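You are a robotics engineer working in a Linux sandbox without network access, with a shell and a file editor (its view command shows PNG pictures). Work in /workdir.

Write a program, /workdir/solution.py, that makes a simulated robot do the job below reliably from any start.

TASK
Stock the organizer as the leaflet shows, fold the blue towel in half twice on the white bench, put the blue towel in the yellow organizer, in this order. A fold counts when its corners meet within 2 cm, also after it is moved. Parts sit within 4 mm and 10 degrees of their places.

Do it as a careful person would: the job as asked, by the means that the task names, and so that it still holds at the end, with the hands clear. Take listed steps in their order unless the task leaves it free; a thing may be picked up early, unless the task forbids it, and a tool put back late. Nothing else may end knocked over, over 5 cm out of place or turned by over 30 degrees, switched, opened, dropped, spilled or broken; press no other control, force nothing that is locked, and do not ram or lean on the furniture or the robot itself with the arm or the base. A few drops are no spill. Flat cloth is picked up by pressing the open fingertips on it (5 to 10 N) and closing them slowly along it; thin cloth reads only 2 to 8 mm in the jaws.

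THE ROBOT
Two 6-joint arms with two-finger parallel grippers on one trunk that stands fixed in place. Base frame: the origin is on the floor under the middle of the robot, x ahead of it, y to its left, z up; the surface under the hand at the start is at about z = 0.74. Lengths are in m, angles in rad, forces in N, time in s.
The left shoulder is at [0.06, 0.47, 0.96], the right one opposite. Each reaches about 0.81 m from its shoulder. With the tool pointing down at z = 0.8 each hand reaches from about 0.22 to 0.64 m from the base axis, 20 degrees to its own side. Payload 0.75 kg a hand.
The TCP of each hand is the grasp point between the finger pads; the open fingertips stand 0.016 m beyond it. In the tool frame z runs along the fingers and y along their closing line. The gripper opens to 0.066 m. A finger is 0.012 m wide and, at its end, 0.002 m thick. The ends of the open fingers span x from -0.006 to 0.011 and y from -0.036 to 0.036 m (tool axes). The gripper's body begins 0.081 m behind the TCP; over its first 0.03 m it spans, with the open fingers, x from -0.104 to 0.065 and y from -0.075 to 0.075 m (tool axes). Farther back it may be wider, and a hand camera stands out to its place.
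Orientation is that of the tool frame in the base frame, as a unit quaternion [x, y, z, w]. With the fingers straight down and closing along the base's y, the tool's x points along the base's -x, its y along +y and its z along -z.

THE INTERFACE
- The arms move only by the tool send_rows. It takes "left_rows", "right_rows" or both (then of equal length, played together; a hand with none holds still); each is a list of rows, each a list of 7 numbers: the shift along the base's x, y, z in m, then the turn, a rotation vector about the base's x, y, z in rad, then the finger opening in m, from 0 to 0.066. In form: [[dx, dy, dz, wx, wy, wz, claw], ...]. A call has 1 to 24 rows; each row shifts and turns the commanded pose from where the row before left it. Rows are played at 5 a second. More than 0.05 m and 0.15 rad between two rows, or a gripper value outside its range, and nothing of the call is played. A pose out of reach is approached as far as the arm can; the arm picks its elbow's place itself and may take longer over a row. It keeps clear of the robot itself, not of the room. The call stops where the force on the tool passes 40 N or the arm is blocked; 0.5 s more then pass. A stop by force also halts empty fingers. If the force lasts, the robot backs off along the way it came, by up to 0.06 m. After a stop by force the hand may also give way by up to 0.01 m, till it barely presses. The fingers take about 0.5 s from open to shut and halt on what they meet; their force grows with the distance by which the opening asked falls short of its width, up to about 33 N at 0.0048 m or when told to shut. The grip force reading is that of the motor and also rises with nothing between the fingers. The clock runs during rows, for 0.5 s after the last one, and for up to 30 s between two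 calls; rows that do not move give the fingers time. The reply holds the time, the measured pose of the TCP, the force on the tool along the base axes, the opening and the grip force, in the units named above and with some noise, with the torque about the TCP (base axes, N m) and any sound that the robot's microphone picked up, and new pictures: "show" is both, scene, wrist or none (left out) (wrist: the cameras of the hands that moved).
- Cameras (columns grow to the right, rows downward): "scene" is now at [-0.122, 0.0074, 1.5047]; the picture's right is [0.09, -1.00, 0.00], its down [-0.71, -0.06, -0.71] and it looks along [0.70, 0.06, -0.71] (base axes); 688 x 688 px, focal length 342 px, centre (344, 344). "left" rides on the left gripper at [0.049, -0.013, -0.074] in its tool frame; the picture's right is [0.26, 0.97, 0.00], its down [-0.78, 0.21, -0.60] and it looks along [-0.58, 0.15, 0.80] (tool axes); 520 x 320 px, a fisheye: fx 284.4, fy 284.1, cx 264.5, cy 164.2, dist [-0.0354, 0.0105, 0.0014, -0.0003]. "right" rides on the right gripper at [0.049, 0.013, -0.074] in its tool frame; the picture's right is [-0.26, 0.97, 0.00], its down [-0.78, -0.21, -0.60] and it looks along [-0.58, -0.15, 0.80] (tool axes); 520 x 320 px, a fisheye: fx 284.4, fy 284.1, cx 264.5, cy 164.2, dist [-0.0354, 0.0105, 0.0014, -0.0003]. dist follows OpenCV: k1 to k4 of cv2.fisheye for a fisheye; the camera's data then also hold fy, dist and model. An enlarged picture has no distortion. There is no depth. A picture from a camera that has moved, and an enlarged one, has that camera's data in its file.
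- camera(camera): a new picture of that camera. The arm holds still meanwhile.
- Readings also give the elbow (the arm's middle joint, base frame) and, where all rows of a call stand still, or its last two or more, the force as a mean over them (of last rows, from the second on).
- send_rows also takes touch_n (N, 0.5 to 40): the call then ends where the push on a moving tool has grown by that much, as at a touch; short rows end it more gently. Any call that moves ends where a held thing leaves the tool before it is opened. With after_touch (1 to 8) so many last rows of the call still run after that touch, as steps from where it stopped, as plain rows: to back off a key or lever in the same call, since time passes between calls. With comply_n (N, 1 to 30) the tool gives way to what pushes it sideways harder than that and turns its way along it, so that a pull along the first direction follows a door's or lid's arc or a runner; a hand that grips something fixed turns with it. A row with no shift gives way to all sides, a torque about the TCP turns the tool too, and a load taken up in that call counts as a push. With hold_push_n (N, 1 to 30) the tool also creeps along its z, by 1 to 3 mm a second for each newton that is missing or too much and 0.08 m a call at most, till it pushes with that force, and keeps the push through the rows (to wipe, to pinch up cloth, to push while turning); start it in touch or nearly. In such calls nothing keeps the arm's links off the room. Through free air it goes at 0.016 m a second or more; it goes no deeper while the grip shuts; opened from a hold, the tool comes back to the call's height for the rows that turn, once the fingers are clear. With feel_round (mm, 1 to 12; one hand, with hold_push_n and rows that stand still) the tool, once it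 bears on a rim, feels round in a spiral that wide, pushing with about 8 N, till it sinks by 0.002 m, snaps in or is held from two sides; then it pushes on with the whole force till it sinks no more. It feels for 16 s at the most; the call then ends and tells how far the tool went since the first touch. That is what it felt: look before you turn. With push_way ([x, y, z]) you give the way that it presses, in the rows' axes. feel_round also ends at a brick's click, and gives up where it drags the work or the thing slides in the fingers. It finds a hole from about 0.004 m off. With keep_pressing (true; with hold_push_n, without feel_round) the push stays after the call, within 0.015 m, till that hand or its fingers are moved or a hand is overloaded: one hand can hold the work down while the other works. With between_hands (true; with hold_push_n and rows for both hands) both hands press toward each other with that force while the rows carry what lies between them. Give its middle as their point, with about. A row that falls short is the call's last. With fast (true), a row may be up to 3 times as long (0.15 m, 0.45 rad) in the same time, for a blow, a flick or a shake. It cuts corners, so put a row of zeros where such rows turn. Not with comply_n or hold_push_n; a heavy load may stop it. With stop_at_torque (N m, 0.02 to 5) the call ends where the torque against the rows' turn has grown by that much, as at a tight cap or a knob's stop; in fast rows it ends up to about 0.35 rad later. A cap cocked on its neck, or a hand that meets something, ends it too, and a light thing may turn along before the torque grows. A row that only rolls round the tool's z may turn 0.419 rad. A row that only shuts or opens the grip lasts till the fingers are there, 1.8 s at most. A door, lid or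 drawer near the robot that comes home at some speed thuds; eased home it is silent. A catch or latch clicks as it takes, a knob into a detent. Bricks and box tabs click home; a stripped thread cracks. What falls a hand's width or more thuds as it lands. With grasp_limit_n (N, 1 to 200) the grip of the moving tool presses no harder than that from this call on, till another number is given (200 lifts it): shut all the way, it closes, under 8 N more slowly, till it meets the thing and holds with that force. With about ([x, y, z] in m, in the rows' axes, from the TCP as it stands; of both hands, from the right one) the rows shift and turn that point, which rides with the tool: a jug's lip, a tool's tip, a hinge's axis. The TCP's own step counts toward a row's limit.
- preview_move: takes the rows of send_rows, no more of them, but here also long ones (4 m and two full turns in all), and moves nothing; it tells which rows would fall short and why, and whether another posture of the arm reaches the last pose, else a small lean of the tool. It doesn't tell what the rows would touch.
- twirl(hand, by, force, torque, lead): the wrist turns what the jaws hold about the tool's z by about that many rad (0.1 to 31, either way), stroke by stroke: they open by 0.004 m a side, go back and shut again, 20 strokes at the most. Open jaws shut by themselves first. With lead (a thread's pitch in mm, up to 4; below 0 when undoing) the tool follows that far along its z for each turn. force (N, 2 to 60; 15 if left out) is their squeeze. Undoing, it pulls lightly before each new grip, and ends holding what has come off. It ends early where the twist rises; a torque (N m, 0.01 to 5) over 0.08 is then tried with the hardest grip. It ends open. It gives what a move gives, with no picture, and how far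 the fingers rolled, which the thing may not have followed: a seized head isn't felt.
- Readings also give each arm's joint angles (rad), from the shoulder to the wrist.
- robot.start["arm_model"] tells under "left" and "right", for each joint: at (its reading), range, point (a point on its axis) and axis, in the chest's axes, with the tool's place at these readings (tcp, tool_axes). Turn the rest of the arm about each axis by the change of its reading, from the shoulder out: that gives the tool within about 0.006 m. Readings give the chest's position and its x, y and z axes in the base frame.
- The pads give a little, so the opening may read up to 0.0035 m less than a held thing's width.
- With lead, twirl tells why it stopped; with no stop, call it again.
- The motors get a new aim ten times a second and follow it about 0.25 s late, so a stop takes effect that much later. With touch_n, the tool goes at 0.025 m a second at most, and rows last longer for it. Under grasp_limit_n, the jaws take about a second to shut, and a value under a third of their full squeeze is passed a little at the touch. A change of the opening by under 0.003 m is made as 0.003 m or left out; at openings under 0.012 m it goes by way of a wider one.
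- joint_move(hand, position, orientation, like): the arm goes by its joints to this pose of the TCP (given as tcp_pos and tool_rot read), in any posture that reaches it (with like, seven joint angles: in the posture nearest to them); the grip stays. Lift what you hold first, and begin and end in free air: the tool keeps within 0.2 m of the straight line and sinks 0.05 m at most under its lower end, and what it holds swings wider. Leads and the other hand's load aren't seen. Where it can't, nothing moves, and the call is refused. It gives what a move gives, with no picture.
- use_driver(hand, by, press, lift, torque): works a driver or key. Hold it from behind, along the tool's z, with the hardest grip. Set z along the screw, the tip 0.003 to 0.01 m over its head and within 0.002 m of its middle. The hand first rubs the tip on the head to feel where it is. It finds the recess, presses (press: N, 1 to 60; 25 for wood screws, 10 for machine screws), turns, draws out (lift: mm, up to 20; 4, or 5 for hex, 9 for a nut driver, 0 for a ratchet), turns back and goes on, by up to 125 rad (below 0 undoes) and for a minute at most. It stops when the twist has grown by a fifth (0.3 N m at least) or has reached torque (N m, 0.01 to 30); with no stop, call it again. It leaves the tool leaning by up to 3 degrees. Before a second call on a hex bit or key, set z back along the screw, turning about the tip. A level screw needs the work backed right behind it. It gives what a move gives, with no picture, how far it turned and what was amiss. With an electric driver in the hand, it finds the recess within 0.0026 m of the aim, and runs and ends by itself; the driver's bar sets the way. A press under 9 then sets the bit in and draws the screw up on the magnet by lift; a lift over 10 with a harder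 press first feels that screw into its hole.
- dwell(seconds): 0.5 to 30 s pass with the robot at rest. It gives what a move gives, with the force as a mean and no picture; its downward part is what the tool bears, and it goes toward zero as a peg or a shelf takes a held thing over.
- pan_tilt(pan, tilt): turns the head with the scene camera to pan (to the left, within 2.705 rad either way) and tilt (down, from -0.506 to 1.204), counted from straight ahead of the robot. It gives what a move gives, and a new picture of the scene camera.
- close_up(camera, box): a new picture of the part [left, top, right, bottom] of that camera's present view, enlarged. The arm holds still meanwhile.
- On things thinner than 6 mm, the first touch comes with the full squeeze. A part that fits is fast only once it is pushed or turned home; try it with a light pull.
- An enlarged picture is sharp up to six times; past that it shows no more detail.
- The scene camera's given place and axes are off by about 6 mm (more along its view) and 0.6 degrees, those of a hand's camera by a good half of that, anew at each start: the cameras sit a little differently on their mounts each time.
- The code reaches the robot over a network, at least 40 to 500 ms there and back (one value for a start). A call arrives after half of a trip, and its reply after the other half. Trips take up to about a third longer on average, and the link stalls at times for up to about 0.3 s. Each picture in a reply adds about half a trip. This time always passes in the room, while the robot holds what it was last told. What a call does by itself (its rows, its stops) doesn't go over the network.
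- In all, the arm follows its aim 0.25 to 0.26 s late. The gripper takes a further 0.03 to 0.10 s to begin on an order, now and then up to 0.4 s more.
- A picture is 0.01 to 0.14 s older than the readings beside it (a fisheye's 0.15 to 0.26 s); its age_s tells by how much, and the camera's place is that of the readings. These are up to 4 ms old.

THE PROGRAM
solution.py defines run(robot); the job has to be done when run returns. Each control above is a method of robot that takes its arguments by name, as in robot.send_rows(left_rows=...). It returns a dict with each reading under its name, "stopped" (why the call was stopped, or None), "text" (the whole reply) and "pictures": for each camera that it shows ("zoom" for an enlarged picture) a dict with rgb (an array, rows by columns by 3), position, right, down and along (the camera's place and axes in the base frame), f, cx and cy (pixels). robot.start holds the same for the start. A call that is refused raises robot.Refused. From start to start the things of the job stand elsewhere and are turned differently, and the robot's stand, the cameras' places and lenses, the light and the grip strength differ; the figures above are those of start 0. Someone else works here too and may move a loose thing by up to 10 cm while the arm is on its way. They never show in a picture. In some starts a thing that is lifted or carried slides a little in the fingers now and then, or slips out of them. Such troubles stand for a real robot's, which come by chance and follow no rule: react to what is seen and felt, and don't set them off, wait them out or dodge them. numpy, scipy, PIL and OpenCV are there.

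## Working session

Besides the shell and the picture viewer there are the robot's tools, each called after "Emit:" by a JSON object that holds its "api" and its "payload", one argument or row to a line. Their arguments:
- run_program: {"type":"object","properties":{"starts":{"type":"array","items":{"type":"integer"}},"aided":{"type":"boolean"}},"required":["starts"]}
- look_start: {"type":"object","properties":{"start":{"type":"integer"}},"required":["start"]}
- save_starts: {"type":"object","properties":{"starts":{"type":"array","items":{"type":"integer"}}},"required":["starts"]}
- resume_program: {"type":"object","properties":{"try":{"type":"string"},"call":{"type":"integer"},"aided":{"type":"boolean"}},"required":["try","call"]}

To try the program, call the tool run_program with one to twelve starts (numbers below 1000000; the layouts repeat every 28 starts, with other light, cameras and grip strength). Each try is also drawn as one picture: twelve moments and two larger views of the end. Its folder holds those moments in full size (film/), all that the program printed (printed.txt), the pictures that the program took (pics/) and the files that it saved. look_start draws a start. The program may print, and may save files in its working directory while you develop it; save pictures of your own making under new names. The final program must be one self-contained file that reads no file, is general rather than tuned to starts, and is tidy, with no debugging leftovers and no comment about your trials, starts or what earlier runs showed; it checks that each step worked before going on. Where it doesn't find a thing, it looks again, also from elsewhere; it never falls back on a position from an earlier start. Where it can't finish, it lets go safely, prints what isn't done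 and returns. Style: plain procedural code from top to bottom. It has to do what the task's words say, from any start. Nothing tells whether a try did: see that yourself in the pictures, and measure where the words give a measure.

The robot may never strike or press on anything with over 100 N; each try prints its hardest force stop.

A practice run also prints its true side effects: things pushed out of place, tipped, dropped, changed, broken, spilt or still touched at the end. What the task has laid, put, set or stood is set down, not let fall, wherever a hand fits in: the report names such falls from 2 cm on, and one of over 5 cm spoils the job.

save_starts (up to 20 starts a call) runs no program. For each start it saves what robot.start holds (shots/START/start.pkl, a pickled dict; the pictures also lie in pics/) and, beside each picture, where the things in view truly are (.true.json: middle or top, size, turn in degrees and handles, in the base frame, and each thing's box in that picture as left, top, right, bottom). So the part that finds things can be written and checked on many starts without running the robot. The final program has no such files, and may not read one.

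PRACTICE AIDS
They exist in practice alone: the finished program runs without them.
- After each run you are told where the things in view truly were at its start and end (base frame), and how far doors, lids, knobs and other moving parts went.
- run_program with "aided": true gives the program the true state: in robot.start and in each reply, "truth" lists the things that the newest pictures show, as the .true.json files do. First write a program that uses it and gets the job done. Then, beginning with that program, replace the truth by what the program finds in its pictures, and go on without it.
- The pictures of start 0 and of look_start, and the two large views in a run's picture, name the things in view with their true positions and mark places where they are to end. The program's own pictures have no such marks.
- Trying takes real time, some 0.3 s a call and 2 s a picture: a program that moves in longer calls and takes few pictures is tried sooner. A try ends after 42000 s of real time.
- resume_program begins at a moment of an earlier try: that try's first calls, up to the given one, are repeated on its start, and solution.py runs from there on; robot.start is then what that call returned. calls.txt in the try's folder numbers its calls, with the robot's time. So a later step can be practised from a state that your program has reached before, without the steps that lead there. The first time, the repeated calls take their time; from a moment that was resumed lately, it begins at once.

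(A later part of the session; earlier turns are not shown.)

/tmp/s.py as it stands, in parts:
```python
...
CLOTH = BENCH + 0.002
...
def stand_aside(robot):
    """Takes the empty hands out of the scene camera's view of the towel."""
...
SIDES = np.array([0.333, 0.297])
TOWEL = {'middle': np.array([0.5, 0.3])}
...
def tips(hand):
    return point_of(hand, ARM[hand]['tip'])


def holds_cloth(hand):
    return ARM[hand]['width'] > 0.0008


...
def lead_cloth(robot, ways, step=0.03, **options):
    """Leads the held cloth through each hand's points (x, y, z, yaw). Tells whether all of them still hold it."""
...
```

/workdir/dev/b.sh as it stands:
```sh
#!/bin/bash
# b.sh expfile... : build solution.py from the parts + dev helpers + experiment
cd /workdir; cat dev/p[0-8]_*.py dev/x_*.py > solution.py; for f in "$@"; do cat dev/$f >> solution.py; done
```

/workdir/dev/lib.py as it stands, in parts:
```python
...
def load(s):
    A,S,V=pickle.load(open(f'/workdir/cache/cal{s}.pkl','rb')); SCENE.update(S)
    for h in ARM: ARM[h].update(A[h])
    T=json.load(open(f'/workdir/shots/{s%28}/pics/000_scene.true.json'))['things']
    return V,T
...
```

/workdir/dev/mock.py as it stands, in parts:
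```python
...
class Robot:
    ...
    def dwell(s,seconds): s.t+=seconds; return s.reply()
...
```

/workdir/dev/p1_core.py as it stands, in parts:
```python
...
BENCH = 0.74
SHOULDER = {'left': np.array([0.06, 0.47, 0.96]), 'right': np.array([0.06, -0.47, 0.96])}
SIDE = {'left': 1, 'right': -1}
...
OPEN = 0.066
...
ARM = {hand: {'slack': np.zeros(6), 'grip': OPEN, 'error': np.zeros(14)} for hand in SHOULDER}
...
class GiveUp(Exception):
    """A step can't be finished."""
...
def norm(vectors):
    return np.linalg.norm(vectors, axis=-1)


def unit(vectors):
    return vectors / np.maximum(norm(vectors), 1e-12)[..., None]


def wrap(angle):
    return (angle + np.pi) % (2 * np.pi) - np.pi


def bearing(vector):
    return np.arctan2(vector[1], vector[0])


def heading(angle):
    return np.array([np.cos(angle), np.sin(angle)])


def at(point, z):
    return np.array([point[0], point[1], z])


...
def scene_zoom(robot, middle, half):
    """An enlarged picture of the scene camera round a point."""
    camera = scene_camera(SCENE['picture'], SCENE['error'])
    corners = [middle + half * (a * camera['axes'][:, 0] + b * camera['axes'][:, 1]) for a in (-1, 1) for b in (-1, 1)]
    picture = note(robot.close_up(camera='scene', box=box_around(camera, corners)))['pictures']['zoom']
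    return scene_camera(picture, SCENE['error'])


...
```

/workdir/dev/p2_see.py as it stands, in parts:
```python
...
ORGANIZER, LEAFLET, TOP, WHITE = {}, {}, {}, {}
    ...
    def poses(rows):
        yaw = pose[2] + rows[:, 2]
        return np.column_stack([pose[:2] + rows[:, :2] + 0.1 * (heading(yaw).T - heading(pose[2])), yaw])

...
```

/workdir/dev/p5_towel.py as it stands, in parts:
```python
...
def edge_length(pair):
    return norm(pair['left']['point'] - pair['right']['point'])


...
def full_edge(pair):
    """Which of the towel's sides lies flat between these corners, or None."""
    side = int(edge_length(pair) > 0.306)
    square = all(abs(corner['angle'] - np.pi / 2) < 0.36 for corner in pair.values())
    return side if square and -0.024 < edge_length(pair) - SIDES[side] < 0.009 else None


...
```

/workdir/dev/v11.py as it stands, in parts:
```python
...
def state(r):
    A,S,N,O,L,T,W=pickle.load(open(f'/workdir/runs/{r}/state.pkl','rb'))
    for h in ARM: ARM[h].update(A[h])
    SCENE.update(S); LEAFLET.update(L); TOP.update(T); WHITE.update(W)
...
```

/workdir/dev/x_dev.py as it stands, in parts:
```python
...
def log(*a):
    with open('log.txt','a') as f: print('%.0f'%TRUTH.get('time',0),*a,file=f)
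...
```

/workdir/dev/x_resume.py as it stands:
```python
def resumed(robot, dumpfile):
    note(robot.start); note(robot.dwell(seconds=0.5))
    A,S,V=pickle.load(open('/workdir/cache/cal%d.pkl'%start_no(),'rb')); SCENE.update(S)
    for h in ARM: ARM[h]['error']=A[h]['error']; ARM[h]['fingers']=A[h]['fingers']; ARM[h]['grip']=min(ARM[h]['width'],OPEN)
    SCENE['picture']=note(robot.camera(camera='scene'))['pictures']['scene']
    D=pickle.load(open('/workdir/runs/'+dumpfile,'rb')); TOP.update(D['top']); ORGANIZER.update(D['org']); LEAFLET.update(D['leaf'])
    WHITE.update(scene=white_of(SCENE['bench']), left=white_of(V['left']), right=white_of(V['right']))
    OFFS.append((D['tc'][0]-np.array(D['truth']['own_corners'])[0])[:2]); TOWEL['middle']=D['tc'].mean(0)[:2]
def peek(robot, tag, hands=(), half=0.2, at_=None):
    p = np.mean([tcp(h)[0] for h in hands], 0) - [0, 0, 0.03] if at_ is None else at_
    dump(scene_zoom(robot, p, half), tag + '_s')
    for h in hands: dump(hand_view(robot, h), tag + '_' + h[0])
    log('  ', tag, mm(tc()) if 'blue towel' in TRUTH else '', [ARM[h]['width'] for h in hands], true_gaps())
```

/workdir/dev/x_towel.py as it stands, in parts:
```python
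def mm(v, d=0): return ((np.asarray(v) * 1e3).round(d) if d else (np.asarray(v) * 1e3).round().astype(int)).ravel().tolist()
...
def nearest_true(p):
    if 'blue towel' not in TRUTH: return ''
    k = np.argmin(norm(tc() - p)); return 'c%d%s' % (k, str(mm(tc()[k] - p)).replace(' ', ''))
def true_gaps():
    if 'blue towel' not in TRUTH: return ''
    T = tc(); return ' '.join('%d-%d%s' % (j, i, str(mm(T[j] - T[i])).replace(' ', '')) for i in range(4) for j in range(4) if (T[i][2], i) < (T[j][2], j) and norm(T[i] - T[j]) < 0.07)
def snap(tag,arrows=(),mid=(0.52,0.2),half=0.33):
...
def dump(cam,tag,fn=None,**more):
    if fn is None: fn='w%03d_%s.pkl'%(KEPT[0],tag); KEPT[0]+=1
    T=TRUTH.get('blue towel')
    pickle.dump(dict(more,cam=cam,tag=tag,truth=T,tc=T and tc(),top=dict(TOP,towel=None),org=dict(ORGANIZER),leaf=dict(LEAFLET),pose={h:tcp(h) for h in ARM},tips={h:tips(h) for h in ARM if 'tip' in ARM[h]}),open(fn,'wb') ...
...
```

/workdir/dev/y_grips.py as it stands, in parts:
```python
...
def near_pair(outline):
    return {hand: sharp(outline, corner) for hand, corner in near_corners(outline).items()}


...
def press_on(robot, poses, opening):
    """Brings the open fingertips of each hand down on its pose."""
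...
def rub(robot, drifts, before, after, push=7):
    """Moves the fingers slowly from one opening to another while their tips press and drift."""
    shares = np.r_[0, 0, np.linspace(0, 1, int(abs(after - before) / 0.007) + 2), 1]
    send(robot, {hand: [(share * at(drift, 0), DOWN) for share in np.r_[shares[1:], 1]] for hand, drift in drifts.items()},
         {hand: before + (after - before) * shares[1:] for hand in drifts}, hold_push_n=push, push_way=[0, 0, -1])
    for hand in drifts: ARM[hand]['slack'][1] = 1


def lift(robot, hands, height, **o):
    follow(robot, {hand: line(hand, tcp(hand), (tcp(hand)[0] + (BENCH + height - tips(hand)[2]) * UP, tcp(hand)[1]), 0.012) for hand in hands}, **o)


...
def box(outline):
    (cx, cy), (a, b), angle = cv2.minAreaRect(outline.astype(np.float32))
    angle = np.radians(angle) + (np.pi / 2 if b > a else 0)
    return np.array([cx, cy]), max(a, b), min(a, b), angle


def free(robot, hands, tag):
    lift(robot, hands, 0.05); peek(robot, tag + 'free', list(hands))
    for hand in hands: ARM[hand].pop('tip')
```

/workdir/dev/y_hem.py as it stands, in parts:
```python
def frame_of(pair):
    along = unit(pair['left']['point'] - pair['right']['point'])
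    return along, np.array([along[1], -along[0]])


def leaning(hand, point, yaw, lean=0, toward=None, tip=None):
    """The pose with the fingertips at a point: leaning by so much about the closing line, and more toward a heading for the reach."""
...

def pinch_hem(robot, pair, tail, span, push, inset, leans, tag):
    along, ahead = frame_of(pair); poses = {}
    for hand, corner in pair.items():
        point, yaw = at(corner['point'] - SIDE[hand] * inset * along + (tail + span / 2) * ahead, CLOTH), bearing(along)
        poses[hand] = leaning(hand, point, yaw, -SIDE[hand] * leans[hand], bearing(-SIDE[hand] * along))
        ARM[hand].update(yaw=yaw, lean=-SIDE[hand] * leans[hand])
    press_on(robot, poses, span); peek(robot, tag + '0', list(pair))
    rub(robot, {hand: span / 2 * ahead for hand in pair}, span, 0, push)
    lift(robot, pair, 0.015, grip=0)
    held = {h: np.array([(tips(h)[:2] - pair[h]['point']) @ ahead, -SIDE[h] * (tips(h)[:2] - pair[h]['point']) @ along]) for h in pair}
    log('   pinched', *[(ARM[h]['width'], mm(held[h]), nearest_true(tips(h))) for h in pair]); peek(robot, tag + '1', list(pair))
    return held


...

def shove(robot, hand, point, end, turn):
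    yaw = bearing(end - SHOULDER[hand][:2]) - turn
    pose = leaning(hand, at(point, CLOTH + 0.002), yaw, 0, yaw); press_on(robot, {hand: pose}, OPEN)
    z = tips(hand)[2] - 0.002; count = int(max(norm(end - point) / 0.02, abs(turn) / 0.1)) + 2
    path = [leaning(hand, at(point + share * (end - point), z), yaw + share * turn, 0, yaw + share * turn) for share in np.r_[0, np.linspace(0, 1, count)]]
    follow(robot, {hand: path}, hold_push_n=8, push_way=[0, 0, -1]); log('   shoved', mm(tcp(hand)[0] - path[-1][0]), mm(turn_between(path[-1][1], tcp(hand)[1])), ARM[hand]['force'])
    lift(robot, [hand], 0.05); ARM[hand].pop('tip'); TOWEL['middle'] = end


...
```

View /workdir/view/a.png

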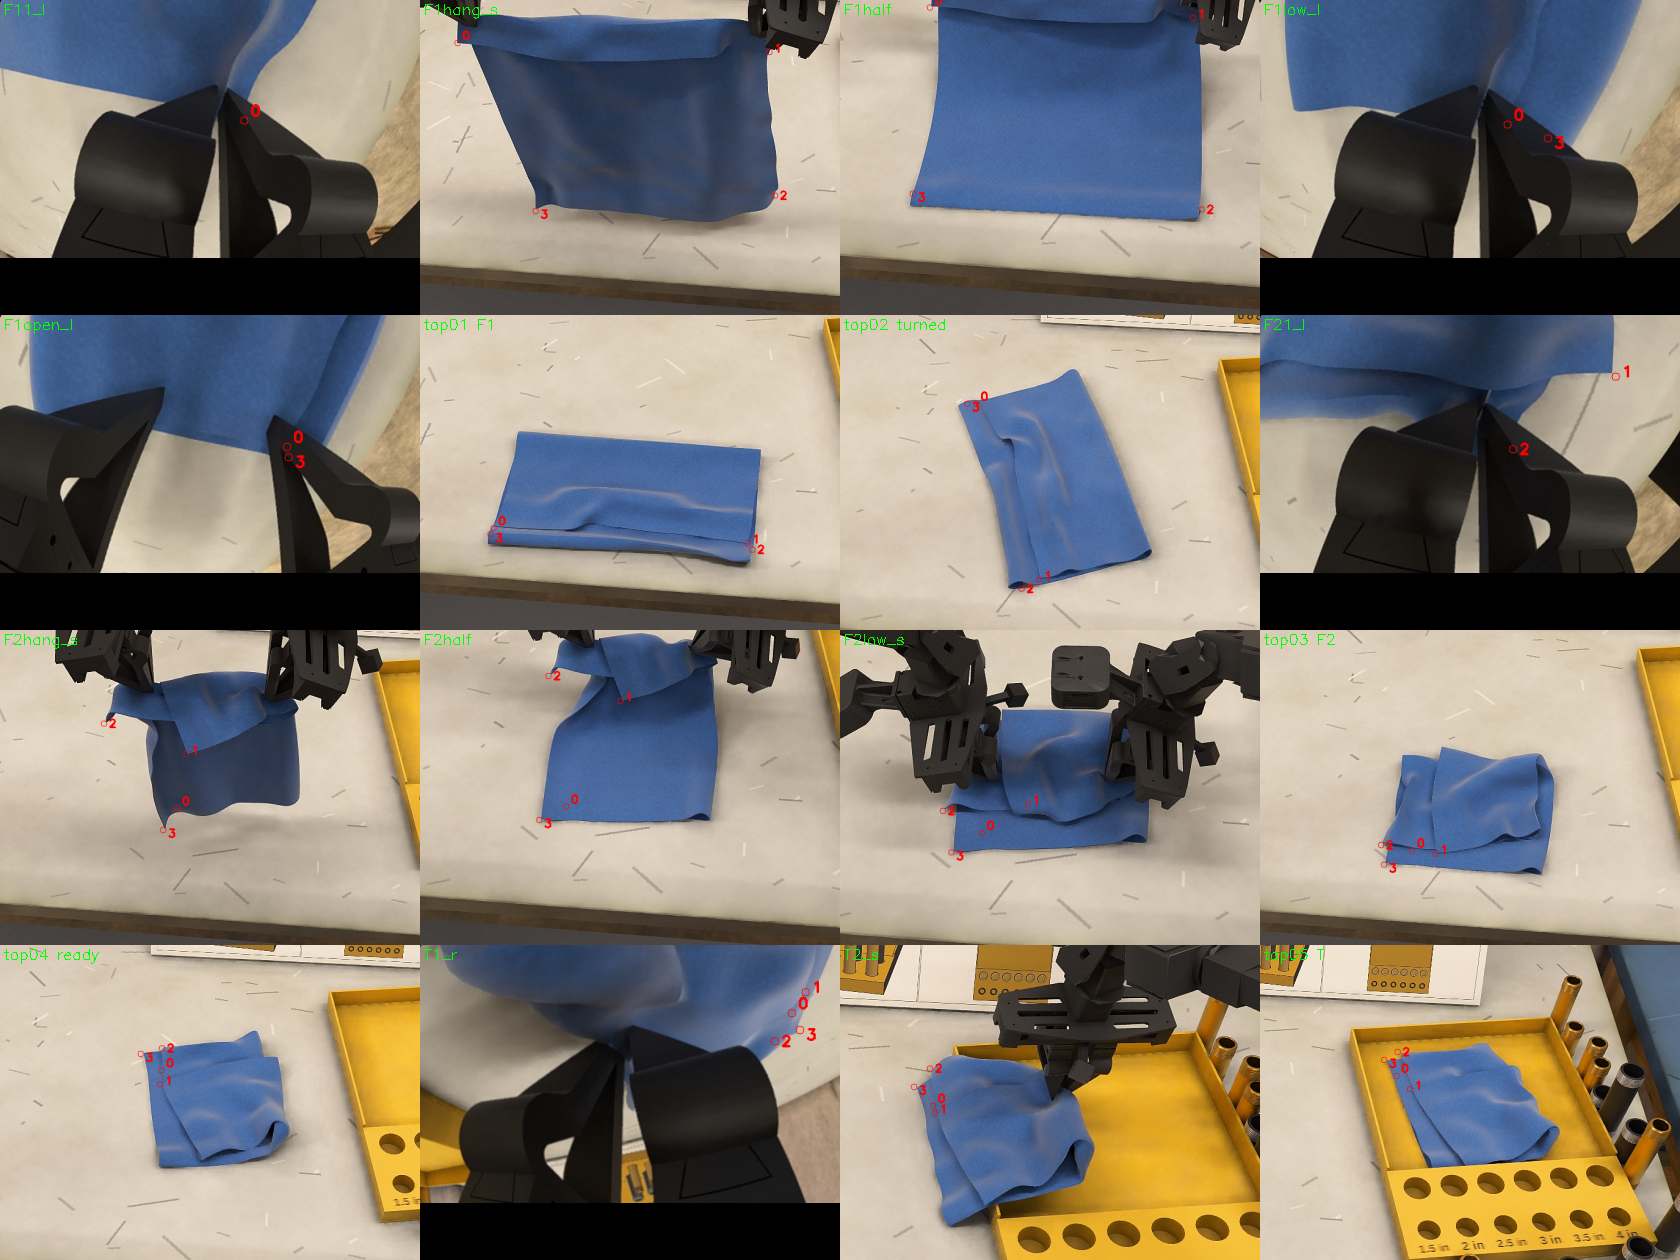

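```bash
cd /workdir
python3 - <<'E'
s=open('/workdir/dev/y_hem.py').read()
a=s.index('def pinch_hem'); b=s.index('def shove')
new='''def pinch_pair(robot, pair, styles, tag):
    """styles: per hand dict(kind, tail, span, inset, lean)"""
    along, ahead = frame_of(pair); poses, drifts = {}, {}
    for hand, corner in pair.items():
        st = styles[hand]; side = -SIDE[hand] * along; diag = unit(side + ahead)
        if st['kind'] == 'hem':
            point, yaw, way, lean = corner['point'] + st['inset'] * side + (st['tail'] + st['span'] / 2) * ahead, bearing(along), ahead, -SIDE[hand] * st['lean']
            toward = bearing(side); drift = st['span'] / 2
        elif st['kind'] == 'diag':
            point, yaw, way, lean = corner['point'] + (st['tail'] + st['span'] / 2) * diag, bearing(diag) + SIDE[hand] * np.pi / 2, diag, -st['lean']
            toward = yaw if heading(yaw) @ (point - SHOULDER[hand][:2]) > 0 else yaw + np.pi; drift = st['span'] / 2
        else:
            point, yaw, way, lean = corner['point'] + st['inset'] * diag, bearing(diag), diag, st['lean']
            toward = yaw; drift = 0.3 * st['inset']
        poses[hand] = leaning(hand, at(point, CLOTH), yaw, lean, toward); drifts[hand] = drift * way
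        ARM[hand].update(yaw=yaw, lean=lean, way=wrap(bearing(way) - bearing(ahead)), twist=wrap(yaw - bearing(ahead)))
    span = styles['left']['span']
    press_on(robot, poses, span); peek(robot, tag + '0', list(pair))
    rub(robot, drifts, span, 0, styles['left']['push'])
    lift(robot, pair, 0.015, grip=0)
    held = {h: np.array([(tips(h)[:2] - pair[h]['point']) @ ahead, -SIDE[h] * (tips(h)[:2] - pair[h]['point']) @ along]) for h in pair}
    log('   pinched', *[(ARM[h]['width'], mm(held[h]), nearest_true(tips(h))) for h in pair]); peek(robot, tag + '1', list(pair))
    return held


def hem_fold(robot, pair, length, x, y, tag, styles, level=CLOTH + 0.004, again=0):
    held = pinch_pair(robot, pair, styles, tag)
    if not all(holds_cloth(h) for h in ARM): raise GiveUp('missed')
    width, s = norm((tips('left') - tips('right'))[:2]) - 0.001, np.mean([v[0] for v in held.values()])
    def lead(stations, step=0.03):
        edge = tips('left') - tips('right')
        start = np.r_[(tips('left') + tips('right')) / 2, norm(edge), wrap(bearing(edge) - np.pi / 2)]
        goals = np.array([[a, y, BENCH + z, width, 0] for a, z in stations])
        states = np.vstack([np.linspace(start, goals[0], 7)[1:], goals[1:]])
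        return lead_cloth(robot, {hand: [[*(state[:2] + SIDE[hand] * state[3] / 2 * heading(state[4] + np.pi / 2)), state[2],
                                          ARM[hand]['twist'] + state[4]] for state in states] for hand in ARM}, step)
    hang = length - s
    lead_cloth(robot, {hand: [[*tips(hand)[:2], BENCH + 0.08, ARM[hand]['yaw']]] for hand in ARM}); peek(robot, tag + 'up', list(ARM))
    for k in range(again + 1):
        lead([(x + 0.01, hang + 0.035)], 0.04)
        robot.dwell(seconds=1); peek(robot, tag + 'hang', at_=np.array([x, y, 0.88]), half=0.22); log('    forces', *[ARM[h]['force'] for h in ARM], mm(norm(tips('left') - tips('right')) - width))
        lead([(x - 0.06, hang + 0.015), (x + 0.01, hang - 0.015), (x + 0.095, hang - 0.07), (x + length / 2 + 0.035, length / 2 - s + 0.003)], 0.03 + 0.018 * k)
        camera = scene_zoom(robot, np.array([x + 0.06, y, CLOTH]), 0.22); dump(camera, tag + 'half')
        lying = near_pair(towel_outline(camera))
        log('   lying', *[(mm(c['point']), '%.0f' % np.degrees(c['angle']), nearest_true(at(c['point'], CLOTH))) for c in lying.values()], mm(edge_length(lying)), true_gaps())
    along, ahead = frame_of(lying); middle = (lying['left']['point'] + lying['right']['point']) / 2 + (held['right'][1] - held['left'][1]) / 2 * along
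    if tag == 'F2': middle = lying['left']['point'] - (held['left'][1] + width / 2) * along
    places = {h: middle + SIDE[h] * width / 2 * along + held[h][0] * ahead for h in ARM}; yaw = {h: bearing(ahead) + ARM[h]['twist'] for h in ARM}
    lead_cloth(robot, {h: [[*(places[h] + d * ahead), BENCH + z, yaw[h]] for d, z in ((0.06, 0.075), (0.012, 0.04), (-0.005, 0.026))] for h in ARM}); peek(robot, tag + 'near', list(ARM))
    for z in (0.006, 0):
        lead_cloth(robot, {h: [[*places[h], level + z, yaw[h]]] for h in ARM}, 0.012)
    log('   placed', *[mm(tips(h) - at(places[h], level)) for h in places]); peek(robot, tag + 'low', list(ARM))
    span = min(styles['left']['span'] + 0.004, OPEN); before = {h: tips(h) for h in ARM}
    rub(robot, {h: -(span / 2 if styles[h]['kind'] != 'straddle' else 0.004) * heading(bearing(ahead) + ARM[h]['way']) for h in ARM}, 0, span, 7); peek(robot, tag + 'open', list(ARM))
    log('    moved', *[mm(tips(h) - before[h]) for h in ARM]); before = {h: tips(h) for h in ARM}
    lift(robot, ARM, 0.012); log('    moved', *[mm(tips(h) - before[h]) for h in ARM])
    free(robot, ARM, tag); TOWEL['middle'] = middle + length / 4 * ahead


'''
s=s[:a]+new+s[b:]
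s=s.replace("hold_push_n=8, push_way","hold_push_n=14, push_way")
open('/workdir/dev/y_hem.py','w').write(s)
E
cat > dev/e21.py <<'E'

def pop():
    Q = json.load(open('/workdir/dev/queue.json'))
    if 'mock' not in os.getcwd(): json.dump(Q[1:], open('/workdir/dev/queue.json', 'w'))
    return Q[int(os.environ.get('V', 0))]
def both(**st): return {h: dict(st, lean=st.get('lean', (0, 0))[k]) for k, h in enumerate(ARM)}
def turn_piece(robot, outline):
    for k in range(2):
        middle, long, short, angle = box(outline); along = np.pi / 2 + wrap(2 * (angle - np.pi / 2)) / 2 if k == 0 else wrap(2 * angle) / 2
        if abs(along) < 0.1: break
        shove(robot, 'left', middle, np.array([0.33 + long / 2, 0.11]), -along)
        outline = look_at_towel(robot); log('TURNED', true_gaps(), box(outline))
    snap('turned'); return outline
def run(robot):
    v = pop(); resumed(robot, '026_start0/top02.pkl' if v == 'diag1' else '026_start0/top03.pkl'); log('VARIANT', v)
    try:
        outline = look_at_towel(robot); width = 0.297
        if v == 'diag1':
            pair = near_pair(outline); snap('flat'); width, length = np.roll(SIDES, full_edge(pair))
            hem_fold(robot, pair, length, 0.32, 0.15, 'F1', both(kind='diag', tail=0.013, span=0.052, push=12))
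            outline = look_at_towel(robot); snap('F1'); log('FOLD1', true_gaps(), box(outline))
        pair = near_pair(turn_piece(robot, outline))
        styles = both(kind='straddle', inset=0.024, span=OPEN, push=7, lean=(0.3, 0.5)) if v == 'straddle' else both(kind='hem', tail=0.02, span=0.052, push=18, inset=0.022, lean=(0.3, 0.4))
        hem_fold(robot, pair, width, 0.33, 0.1, 'F2', styles, level=CLOTH + 0.007, again=v == 'hem')
        outline = look_at_towel(robot); snap('F2'); log('FOLD2', true_gaps(), box(outline))
    except GiveUp as e: log('GIVEUP', e)
E
echo '["hem","straddle","diag1"]' > dev/queue.json
cat > dev/t18.py <<'E'

_run = run
def rect(x0, y0, x1, y1):
    P = np.array([(x0, y0), (x1, y0), (x1, y1), (x0, y1)])
    return np.vstack([np.linspace(a, b, int(norm(a - b) / 0.002), endpoint=False) for a, b in zip(P, np.roll(P, -1, 0))])
def run(robot):
    global look_at_towel, towel_outline
    D = pickle.load(open('/workdir/runs/026_start0/top02.pkl', 'rb'))
    TOP.update(D['top']); outs = [towel_outline(D["cam"]), rect(0.32, 0.0, 0.49, 0.3)] * (os.environ.get('V') == '2') + [rect(0.32, 0.0, 0.49, 0.3), rect(0.33, 0.03, 0.63, 0.19)] + [rect(0.33, 0.02, 0.48, 0.18)]*3
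    def look_at_towel(robot):
        stand_aside(robot); TOWEL['camera'] = D['cam']; return outs.pop(0)
    towel_outline = lambda cam: outs.pop(0)
    _run(robot)
E
dev/b.sh y_grips.py y_hem.py e21.py t18.py; for v in 0 1 2; do V=$v python3 dev/mock.py 0 | tail -40; grep -cE "OUT|GIVE" /tmp/mock/999_start0/log.txt; done; dev/b.sh y_grips.py y_hem.py e21.py
```

```text
mock ok: calls 53 sim s 57 pics 26
0
mock ok: calls 48 sim s 52 pics 24
0
mock ok: calls 87 sim s 84 pics 47
0
```

```bash
cd /workdir; cat dev/queue.json; ls runs | tail -5; wc -l dev/*.py solution.py; cat dev/b.sh
```

```text
["hem","straddle","diag1"]
031_start0
032_start0
033_start0
034_start0
035_start0
    10 dev/an1.py
    37 dev/an2.py
    44 dev/an3.py
    15 dev/an4.py
    28 dev/an5.py
    16 dev/an6.py
    13 dev/an7.py
    28 dev/an8.py
    23 dev/base.py
    10 dev/c1.py
    53 dev/c2.py
    36 dev/c3.py
    36 dev/c4.py
    30 dev/c5.py
    61 dev/cal0.py
    46 dev/cal1.py
   177 dev/cloth.py
    46 dev/copt.py
    13 dev/crop.py
    19 dev/cz.py
    27 dev/e1.py
    45 dev/e10.py
    87 dev/e11.py
    11 dev/e12.py
    32 dev/e13.py
   101 dev/e14.py
   116 dev/e15.py
   161 dev/e16.py
   163 dev/e17.py
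    65 dev/e18.py
    52 dev/e19.py
    34 dev/e2.py
    18 dev/e20.py
    26 dev/e21.py
    41 dev/e3.py
    12 dev/e4.py
    96 dev/e5.py
    19 dev/e6.py
    45 dev/e7.py
    53 dev/e8.py
    15 dev/e9.py
    86 dev/jit.py
    35 dev/kin0.py
    22 dev/kv.py
    12 dev/lib.py
    47 dev/mock.py
    13 dev/mont.py
    39 dev/motion.py
    13 dev/mv.py
   482 dev/p1_core.py
   372 dev/p2_see.py
   497 dev/p3_stock.py
   132 dev/p4_slide.py
   568 dev/p5_towel.py
     8 dev/pm.py
    10 dev/s1.py
     9 dev/sc.py
    20 dev/sheet0.py
    10 dev/show.py
    23 dev/t1.py
    26 dev/t12.py
    13 dev/t14.py
    13 dev/t18.py
    35 dev/t_push.py
     9 dev/tops.py
    11 dev/tx1.py
    21 dev/tx2.py
    19 dev/tx3.py
     7 dev/v1.py
    16 dev/v10.py
    14 dev/v11.py
     9 dev/v2.py
    22 dev/v3.py
     7 dev/v4.py
    20 dev/v5.py
    15 dev/v6.py
    21 dev/v7.py
    25 dev/v8.py
    23 dev/v9.py
    13 dev/wv.py
    64 dev/x_dev.py
    14 dev/x_resume.py
    31 dev/x_towel.py
    95 dev/y_grips.py
   101 dev/y_hem.py
    69 dev/y_scoop.py
  2382 solution.py
  7453 total
#!/bin/bash
# b.sh expfile... : build solution.py from the parts + dev helpers + experiment
cd /workdir; cat dev/p[0-8]_*.py dev/x_*.py > solution.py; for f in "$@"; do cat dev/$f >> solution.py; done
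```

```bash
cd /workdir; cat dev/y_grips.py dev/y_hem.py dev/e21.py
```

```text
def sharp(outline, corner, least=0.012, most=0.07):
    """The corner with its point where its two straight edges cross."""
    lines = []
    for side in (-1, 1):
        way = heading(bearing(corner['inward']) + side * np.pi / 4)
        along, off = (outline - corner['point']) @ way, cross(way, outline - corner['point'])
        near = (least < along) & (along < most) & (np.abs(off) < 0.008 + 0.15 * along)
        if near.sum() < 8:
            return corner
        slope, start = np.polyfit(along[near], off[near], 1)
        normal = np.array([-way[1], way[0]])
        lines.append((normal - slope * way, start))
    return dict(corner, point=corner['point'] + np.linalg.solve([l[0] for l in lines], [l[1] for l in lines]))


def near_pair(outline):
    return {hand: sharp(outline, corner) for hand, corner in near_corners(outline).items()}


def reaching(hand, point, yaw, toward=None, most=1.2, tip=None, ease=0, least=0):
    toward = bearing(point - SHOULDER[hand]) if toward is None else toward
    leans = np.arange(0, most, 0.02)
    axes = rot_z(toward) @ rot_y(-leans) @ rot_z(-toward) @ tool(yaw, least or ARM[hand].get('lean', 0) * (tip is not None))
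    positions = point - np.einsum('nij,nj->ni', axes, low_tip(axes) if tip is None else tip + 0 * axes[:, 0])
    fine = reaches(hand, positions, axes) & reaches(hand, positions - 0.008 * UP, axes)
    best = np.argmin(leans + ease * strain(hand, positions, axes) + 10 * ~fine)
    return (positions[best], axes[best]) if fine.any() else None


def press_on(robot, poses, opening):
    """Brings the open fingertips of each hand down on its pose."""
    follow(robot, {hand: line(hand, tcp(hand), (at(p, 0.88), a), 0.048) + line(hand, (at(p, 0.88), a), (p + 0.03 * UP, a), 0.048) for hand, (p, a) in poses.items()}, grip=opening)
    follow(robot, {hand: line(hand, tcp(hand), (p + 0.01 * UP, a), 0.02) for hand, (p, a) in poses.items()})
    follow(robot, {hand: line(hand, tcp(hand), (p - at(0.5 * (tcp(hand)[0] - p), 0.008), a), 0.007) for hand, (p, a) in poses.items()})
    for hand, (p, a) in poses.items(): ARM[hand]['tip'] = low_tip(a)
    log('    down', *[(mm(tcp(hand)[0] - p), mm(turn_between(a, tcp(hand)[1]))) for hand, (p, a) in poses.items()])


def rub(robot, drifts, before, after, push=7):
    """Moves the fingers slowly from one opening to another while their tips press and drift."""
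    shares = np.r_[0, 0, np.linspace(0, 1, int(abs(after - before) / 0.007) + 2), 1]
    send(robot, {hand: [(share * at(drift, 0), DOWN) for share in np.r_[shares[1:], 1]] for hand, drift in drifts.items()},
         {hand: before + (after - before) * shares[1:] for hand in drifts}, hold_push_n=push, push_way=[0, 0, -1])
    for hand in drifts: ARM[hand]['slack'][1] = 1


def lift(robot, hands, height, **o):
    follow(robot, {hand: line(hand, tcp(hand), (tcp(hand)[0] + (BENCH + height - tips(hand)[2]) * UP, tcp(hand)[1]), 0.012) for hand in hands}, **o)


def gather(robot, pair, tail=0.012, span=0.044, push=7):
    poses = {}
    for hand, corner in pair.items():
        yaw = grip_yaw(hand, corner, turn_for(pair))
        poses[hand] = level_tips(hand, at(corner['point'] + (tail + span / 2) * corner['inward'], CLOTH), yaw)
        ARM[hand].update(yaw=yaw, lean=0)
    press_on(robot, poses, span); peek(robot, 'G0', list(pair))
    rub(robot, {hand: span / 2 * corner['inward'] for hand, corner in pair.items()}, span, 0, push)
    lift(robot, pair, 0.015, grip=0)
    log('   gathered', *[(ARM[h]['width'], mm((tips(h)[:2] - pair[h]['point']) @ pair[h]['inward']), nearest_true(tips(h))) for h in pair]); peek(robot, 'G1', list(pair))


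def straddle(robot, pair, inset, lean, tag):
    poses = {}
    for hand, corner in pair.items():
        point = at(corner['point'] + inset * corner['inward'], BENCH + 0.001); outward = bearing(point - SHOULDER[hand])
        yaw = outward + wrap(bearing(corner['inward']) - outward)
        least = next(l for l in np.arange(lean, -0.1, -0.05) if reaches(hand, point - TIP * tool(yaw, l + 0.06)[:, 2], tool(yaw, l + 0.06)) or l < 0.1)
        poses[hand] = reaching(hand, point, yaw, yaw, 0.5, least=least); log('    lean', hand, least)
        ARM[hand].update(yaw=yaw, lean=least)
    press_on(robot, poses, OPEN); peek(robot, tag + '0', list(pair))
    rub(robot, {hand: 0.3 * inset * corner['inward'] for hand, corner in pair.items()}, OPEN, 0)
    lift(robot, pair, 0.018, grip=0)
    log('   straddled', *[(ARM[h]['width'], mm((tips(h)[:2] - pair[h]['point']) @ pair[h]['inward']), nearest_true(tips(h))) for h in pair]); peek(robot, tag + '1', list(pair))


def shove(robot, hand, point, yaw, end, turn):
    pose = level_tips(hand, at(point, CLOTH + 0.002), yaw); press_on(robot, {hand: pose}, OPEN)
    path = [level_tips(hand, at(point + share * (end - point), CLOTH - 0.004), yaw + share * turn) for share in np.linspace(0, 1, 17)[1:]]
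    follow(robot, {hand: path}); log('   shoved', mm(tcp(hand)[0] - path[-1][0]), ARM[hand]['force'])
    lift(robot, [hand], 0.05); ARM[hand].pop('tip')


def box(outline):
    (cx, cy), (a, b), angle = cv2.minAreaRect(outline.astype(np.float32))
    angle = np.radians(angle) + (np.pi / 2 if b > a else 0)
    return np.array([cx, cy]), max(a, b), min(a, b), angle


def free(robot, hands, tag):
    lift(robot, hands, 0.05); peek(robot, tag + 'free', list(hands))
    for hand in hands: ARM[hand].pop('tip')



def frame_of(pair):
    along = unit(pair['left']['point'] - pair['right']['point'])
    return along, np.array([along[1], -along[0]])


def leaning(hand, point, yaw, lean=0, toward=None, tip=None):
    """The pose with the fingertips at a point: leaning by so much about the closing line, and more toward a heading for the reach."""
    toward = bearing(point - SHOULDER[hand]) if toward is None else toward
    more = np.arange(0, 1.0, 0.02)
    axes = rot_z(toward) @ rot_y(-more) @ rot_z(-toward) @ tool(yaw, lean)
    positions = point - np.einsum('nij,nj->ni', axes, low_tip(axes) if tip is None else tip + 0 * axes[:, 0])
    fine = reaches(hand, positions, axes) & reaches(hand, positions - 0.008 * UP, axes)
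    best = np.argmin(more + 25 * strain(hand, positions, axes) + 10 * ~fine)
    return (positions[best], axes[best]) if fine.any() else None


def reaching(hand, point, yaw, toward=None, most=1.2, tip=None, ease=0):
    return leaning(hand, point, yaw, ARM[hand].get('lean', 0) * (tip is not None), toward, tip)


def pinch_pair(robot, pair, styles, tag):
    """styles: per hand dict(kind, tail, span, inset, lean)"""
    along, ahead = frame_of(pair); poses, drifts = {}, {}
    for hand, corner in pair.items():
        st = styles[hand]; side = -SIDE[hand] * along; diag = unit(side + ahead)
        if st['kind'] == 'hem':
            point, yaw, way, lean = corner['point'] + st['inset'] * side + (st['tail'] + st['span'] / 2) * ahead, bearing(along), ahead, -SIDE[hand] * st['lean']
            toward = bearing(side); drift = st['span'] / 2
        elif st['kind'] == 'diag':
            point, yaw, way, lean = corner['point'] + (st['tail'] + st['span'] / 2) * diag, bearing(diag) + SIDE[hand] * np.pi / 2, diag, -st['lean']
            toward = yaw if heading(yaw) @ (point - SHOULDER[hand][:2]) > 0 else yaw + np.pi; drift = st['span'] / 2
        else:
            point, yaw, way, lean = corner['point'] + st['inset'] * diag, bearing(diag), diag, st['lean']
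            toward = yaw; drift = 0.3 * st['inset']
        poses[hand] = leaning(hand, at(point, CLOTH), yaw, lean, toward); drifts[hand] = drift * way
        ARM[hand].update(yaw=yaw, lean=lean, way=wrap(bearing(way) - bearing(ahead)), twist=wrap(yaw - bearing(ahead)))
    span = styles['left']['span']
    press_on(robot, poses, span); peek(robot, tag + '0', list(pair))
    rub(robot, drifts, span, 0, styles['left']['push'])
    lift(robot, pair, 0.015, grip=0)
    held = {h: np.array([(tips(h)[:2] - pair[h]['point']) @ ahead, -SIDE[h] * (tips(h)[:2] - pair[h]['point']) @ along]) for h in pair}
    log('   pinched', *[(ARM[h]['width'], mm(held[h]), nearest_true(tips(h))) for h in pair]); peek(robot, tag + '1', list(pair))
    return held


def hem_fold(robot, pair, length, x, y, tag, styles, level=CLOTH + 0.004, again=0):
    held = pinch_pair(robot, pair, styles, tag)
    if not all(holds_cloth(h) for h in ARM): raise GiveUp('missed')
    width, s = norm((tips('left') - tips('right'))[:2]) - 0.001, np.mean([v[0] for v in held.values()])
    def lead(stations, step=0.03):
        edge = tips('left') - tips('right')
        start = np.r_[(tips('left') + tips('right')) / 2, norm(edge), wrap(bearing(edge) - np.pi / 2)]
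        goals = np.array([[a, y, BENCH + z, width, 0] for a, z in stations])
        states = np.vstack([np.linspace(start, goals[0], 7)[1:], goals[1:]])
        return lead_cloth(robot, {hand: [[*(state[:2] + SIDE[hand] * state[3] / 2 * heading(state[4] + np.pi / 2)), state[2],
                                          ARM[hand]['twist'] + state[4]] for state in states] for hand in ARM}, step)
    hang = length - s
    lead_cloth(robot, {hand: [[*tips(hand)[:2], BENCH + 0.08, ARM[hand]['yaw']]] for hand in ARM}); peek(robot, tag + 'up', list(ARM))
    for k in range(again + 1):
        lead([(x + 0.01, hang + 0.035)], 0.04)
        robot.dwell(seconds=1); peek(robot, tag + 'hang', at_=np.array([x, y, 0.88]), half=0.22); log('    forces', *[ARM[h]['force'] for h in ARM], mm(norm(tips('left') - tips('right')) - width))
        lead([(x - 0.06, hang + 0.015), (x + 0.01, hang - 0.015), (x + 0.095, hang - 0.07), (x + length / 2 + 0.035, length / 2 - s + 0.003)], 0.03 + 0.018 * k)
        camera = scene_zoom(robot, np.array([x + 0.06, y, CLOTH]), 0.22); dump(camera, tag + 'half')
        lying = near_pair(towel_outline(camera))
        log('   lying', *[(mm(c['point']), '%.0f' % np.degrees(c['angle']), nearest_true(at(c['point'], CLOTH))) for c in lying.values()], mm(edge_length(lying)), true_gaps())
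    along, ahead = frame_of(lying); middle = (lying['left']['point'] + lying['right']['point']) / 2 + (held['right'][1] - held['left'][1]) / 2 * along
    if tag == 'F2': middle = lying['left']['point'] - (held['left'][1] + width / 2) * along
    places = {h: middle + SIDE[h] * width / 2 * along + held[h][0] * ahead for h in ARM}; yaw = {h: bearing(ahead) + ARM[h]['twist'] for h in ARM}
    lead_cloth(robot, {h: [[*(places[h] + d * ahead), BENCH + z, yaw[h]] for d, z in ((0.06, 0.075), (0.012, 0.04), (-0.005, 0.026))] for h in ARM}); peek(robot, tag + 'near', list(ARM))
    for z in (0.006, 0):
        lead_cloth(robot, {h: [[*places[h], level + z, yaw[h]]] for h in ARM}, 0.012)
    log('   placed', *[mm(tips(h) - at(places[h], level)) for h in places]); peek(robot, tag + 'low', list(ARM))
    span = min(styles['left']['span'] + 0.004, OPEN); before = {h: tips(h) for h in ARM}
    rub(robot, {h: -(span / 2 if styles[h]['kind'] != 'straddle' else 0.004) * heading(bearing(ahead) + ARM[h]['way']) for h in ARM}, 0, span, 7); peek(robot, tag + 'open', list(ARM))
    log('    moved', *[mm(tips(h) - before[h]) for h in ARM]); before = {h: tips(h) for h in ARM}
    lift(robot, ARM, 0.012); log('    moved', *[mm(tips(h) - before[h]) for h in ARM])
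    free(robot, ARM, tag); TOWEL['middle'] = middle + length / 4 * ahead


def shove(robot, hand, point, end, turn):
    yaw = bearing(end - SHOULDER[hand][:2]) - turn
    pose = leaning(hand, at(point, CLOTH + 0.002), yaw, 0, yaw); press_on(robot, {hand: pose}, OPEN)
    z = tips(hand)[2] - 0.002; count = int(max(norm(end - point) / 0.02, abs(turn) / 0.1)) + 2
    path = [leaning(hand, at(point + share * (end - point), z), yaw + share * turn, 0, yaw + share * turn) for share in np.r_[0, np.linspace(0, 1, count)]]
    follow(robot, {hand: path}, hold_push_n=14, push_way=[0, 0, -1]); log('   shoved', mm(tcp(hand)[0] - path[-1][0]), mm(turn_between(path[-1][1], tcp(hand)[1])), ARM[hand]['force'])
    lift(robot, [hand], 0.05); ARM[hand].pop('tip'); TOWEL['middle'] = end


def carry_in(robot, outline, toward):
    middle, long, short, angle = box(outline); way = min((angle + k * np.pi / 2 for k in range(4)), key=lambda a: abs(wrap(a - toward))); d = heading(way)
    front = middle + ((outline - middle) @ d)[np.abs(cross(d, outline - middle)) < 0.01].max() * d; hand, span = 'right', 0.05
    yaw = wrap(way + np.pi / 2); pose = leaning(hand, at(front - (0.038 - span / 2) * d, CLOTH + 0.001), yaw, 0, yaw)
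    axes = rot(0.14 * at(heading(yaw), 0) * np.sign(np.cross(at(heading(yaw), 0), -at(d, 0))[2])) @ pose[1]
    ARM[hand].update(yaw=yaw, lean=0); press_on(robot, {hand: (pose[0] + (pose[1] - axes) @ low_tip(axes), axes)}, span); peek(robot, 'T0', [hand])
    rub(robot, {hand: -span / 2 * d}, span, 0, 8); lift(robot, [hand], 0.02, grip=0); peek(robot, 'T1', [hand])
    turn = ORGANIZER['pose'][2]; before, beyond = on_organizer([0.058, 0.15], 0)[:2], on_organizer([0.058, -0.045], 0)[:2]
    lead_cloth(robot, {hand: [[*tips(hand)[:2], 0.795, yaw], [*before, 0.805, turn], [*(0.5 * before + 0.5 * beyond), 0.8, turn]]}, 0.02); peek(robot, 'T2', [hand])
    lead_cloth(robot, {hand: [[*beyond, 0.78, turn], [*beyond, FLOOR + 0.008, turn]]}, 0.02); peek(robot, 'T3', [hand])
    rub(robot, {hand: 0.018 * heading(turn - np.pi / 2)}, 0, 0.036, 4); free(robot, [hand], 'T')
    TOWEL['middle'] = on_organizer([0.055, 0], 0)[:2]

def pop():
    Q = json.load(open('/workdir/dev/queue.json'))
    if 'mock' not in os.getcwd(): json.dump(Q[1:], open('/workdir/dev/queue.json', 'w'))
    return Q[int(os.environ.get('V', 0))]
def both(**st): return {h: dict(st, lean=st.get('lean', (0, 0))[k]) for k, h in enumerate(ARM)}
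def turn_piece(robot, outline):
    for k in range(2):
        middle, long, short, angle = box(outline); along = np.pi / 2 + wrap(2 * (angle - np.pi / 2)) / 2 if k == 0 else wrap(2 * angle) / 2
        if abs(along) < 0.1: break
        shove(robot, 'left', middle, np.array([0.33 + long / 2, 0.11]), -along)
        outline = look_at_towel(robot); log('TURNED', true_gaps(), box(outline))
    snap('turned'); return outline
def run(robot):
    v = pop(); resumed(robot, '026_start0/top02.pkl' if v == 'diag1' else '026_start0/top03.pkl'); log('VARIANT', v)
    try:
        outline = look_at_towel(robot); width = 0.297
        if v == 'diag1':
            pair = near_pair(outline); snap('flat'); width, length = np.roll(SIDES, full_edge(pair))
            hem_fold(robot, pair, length, 0.32, 0.15, 'F1', both(kind='diag', tail=0.013, span=0.052, push=12))
            outline = look_at_towel(robot); snap('F1'); log('FOLD1', true_gaps(), box(outline))
        pair = near_pair(turn_piece(robot, outline))
        styles = both(kind='straddle', inset=0.024, span=OPEN, push=7, lean=(0.3, 0.5)) if v == 'straddle' else both(kind='hem', tail=0.02, span=0.052, push=18, inset=0.022, lean=(0.3, 0.4))
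        hem_fold(robot, pair, width, 0.33, 0.1, 'F2', styles, level=CLOTH + 0.007, again=v == 'hem')
        outline = look_at_towel(robot); snap('F2'); log('FOLD2', true_gaps(), box(outline))
    except GiveUp as e: log('GIVEUP', e)
```

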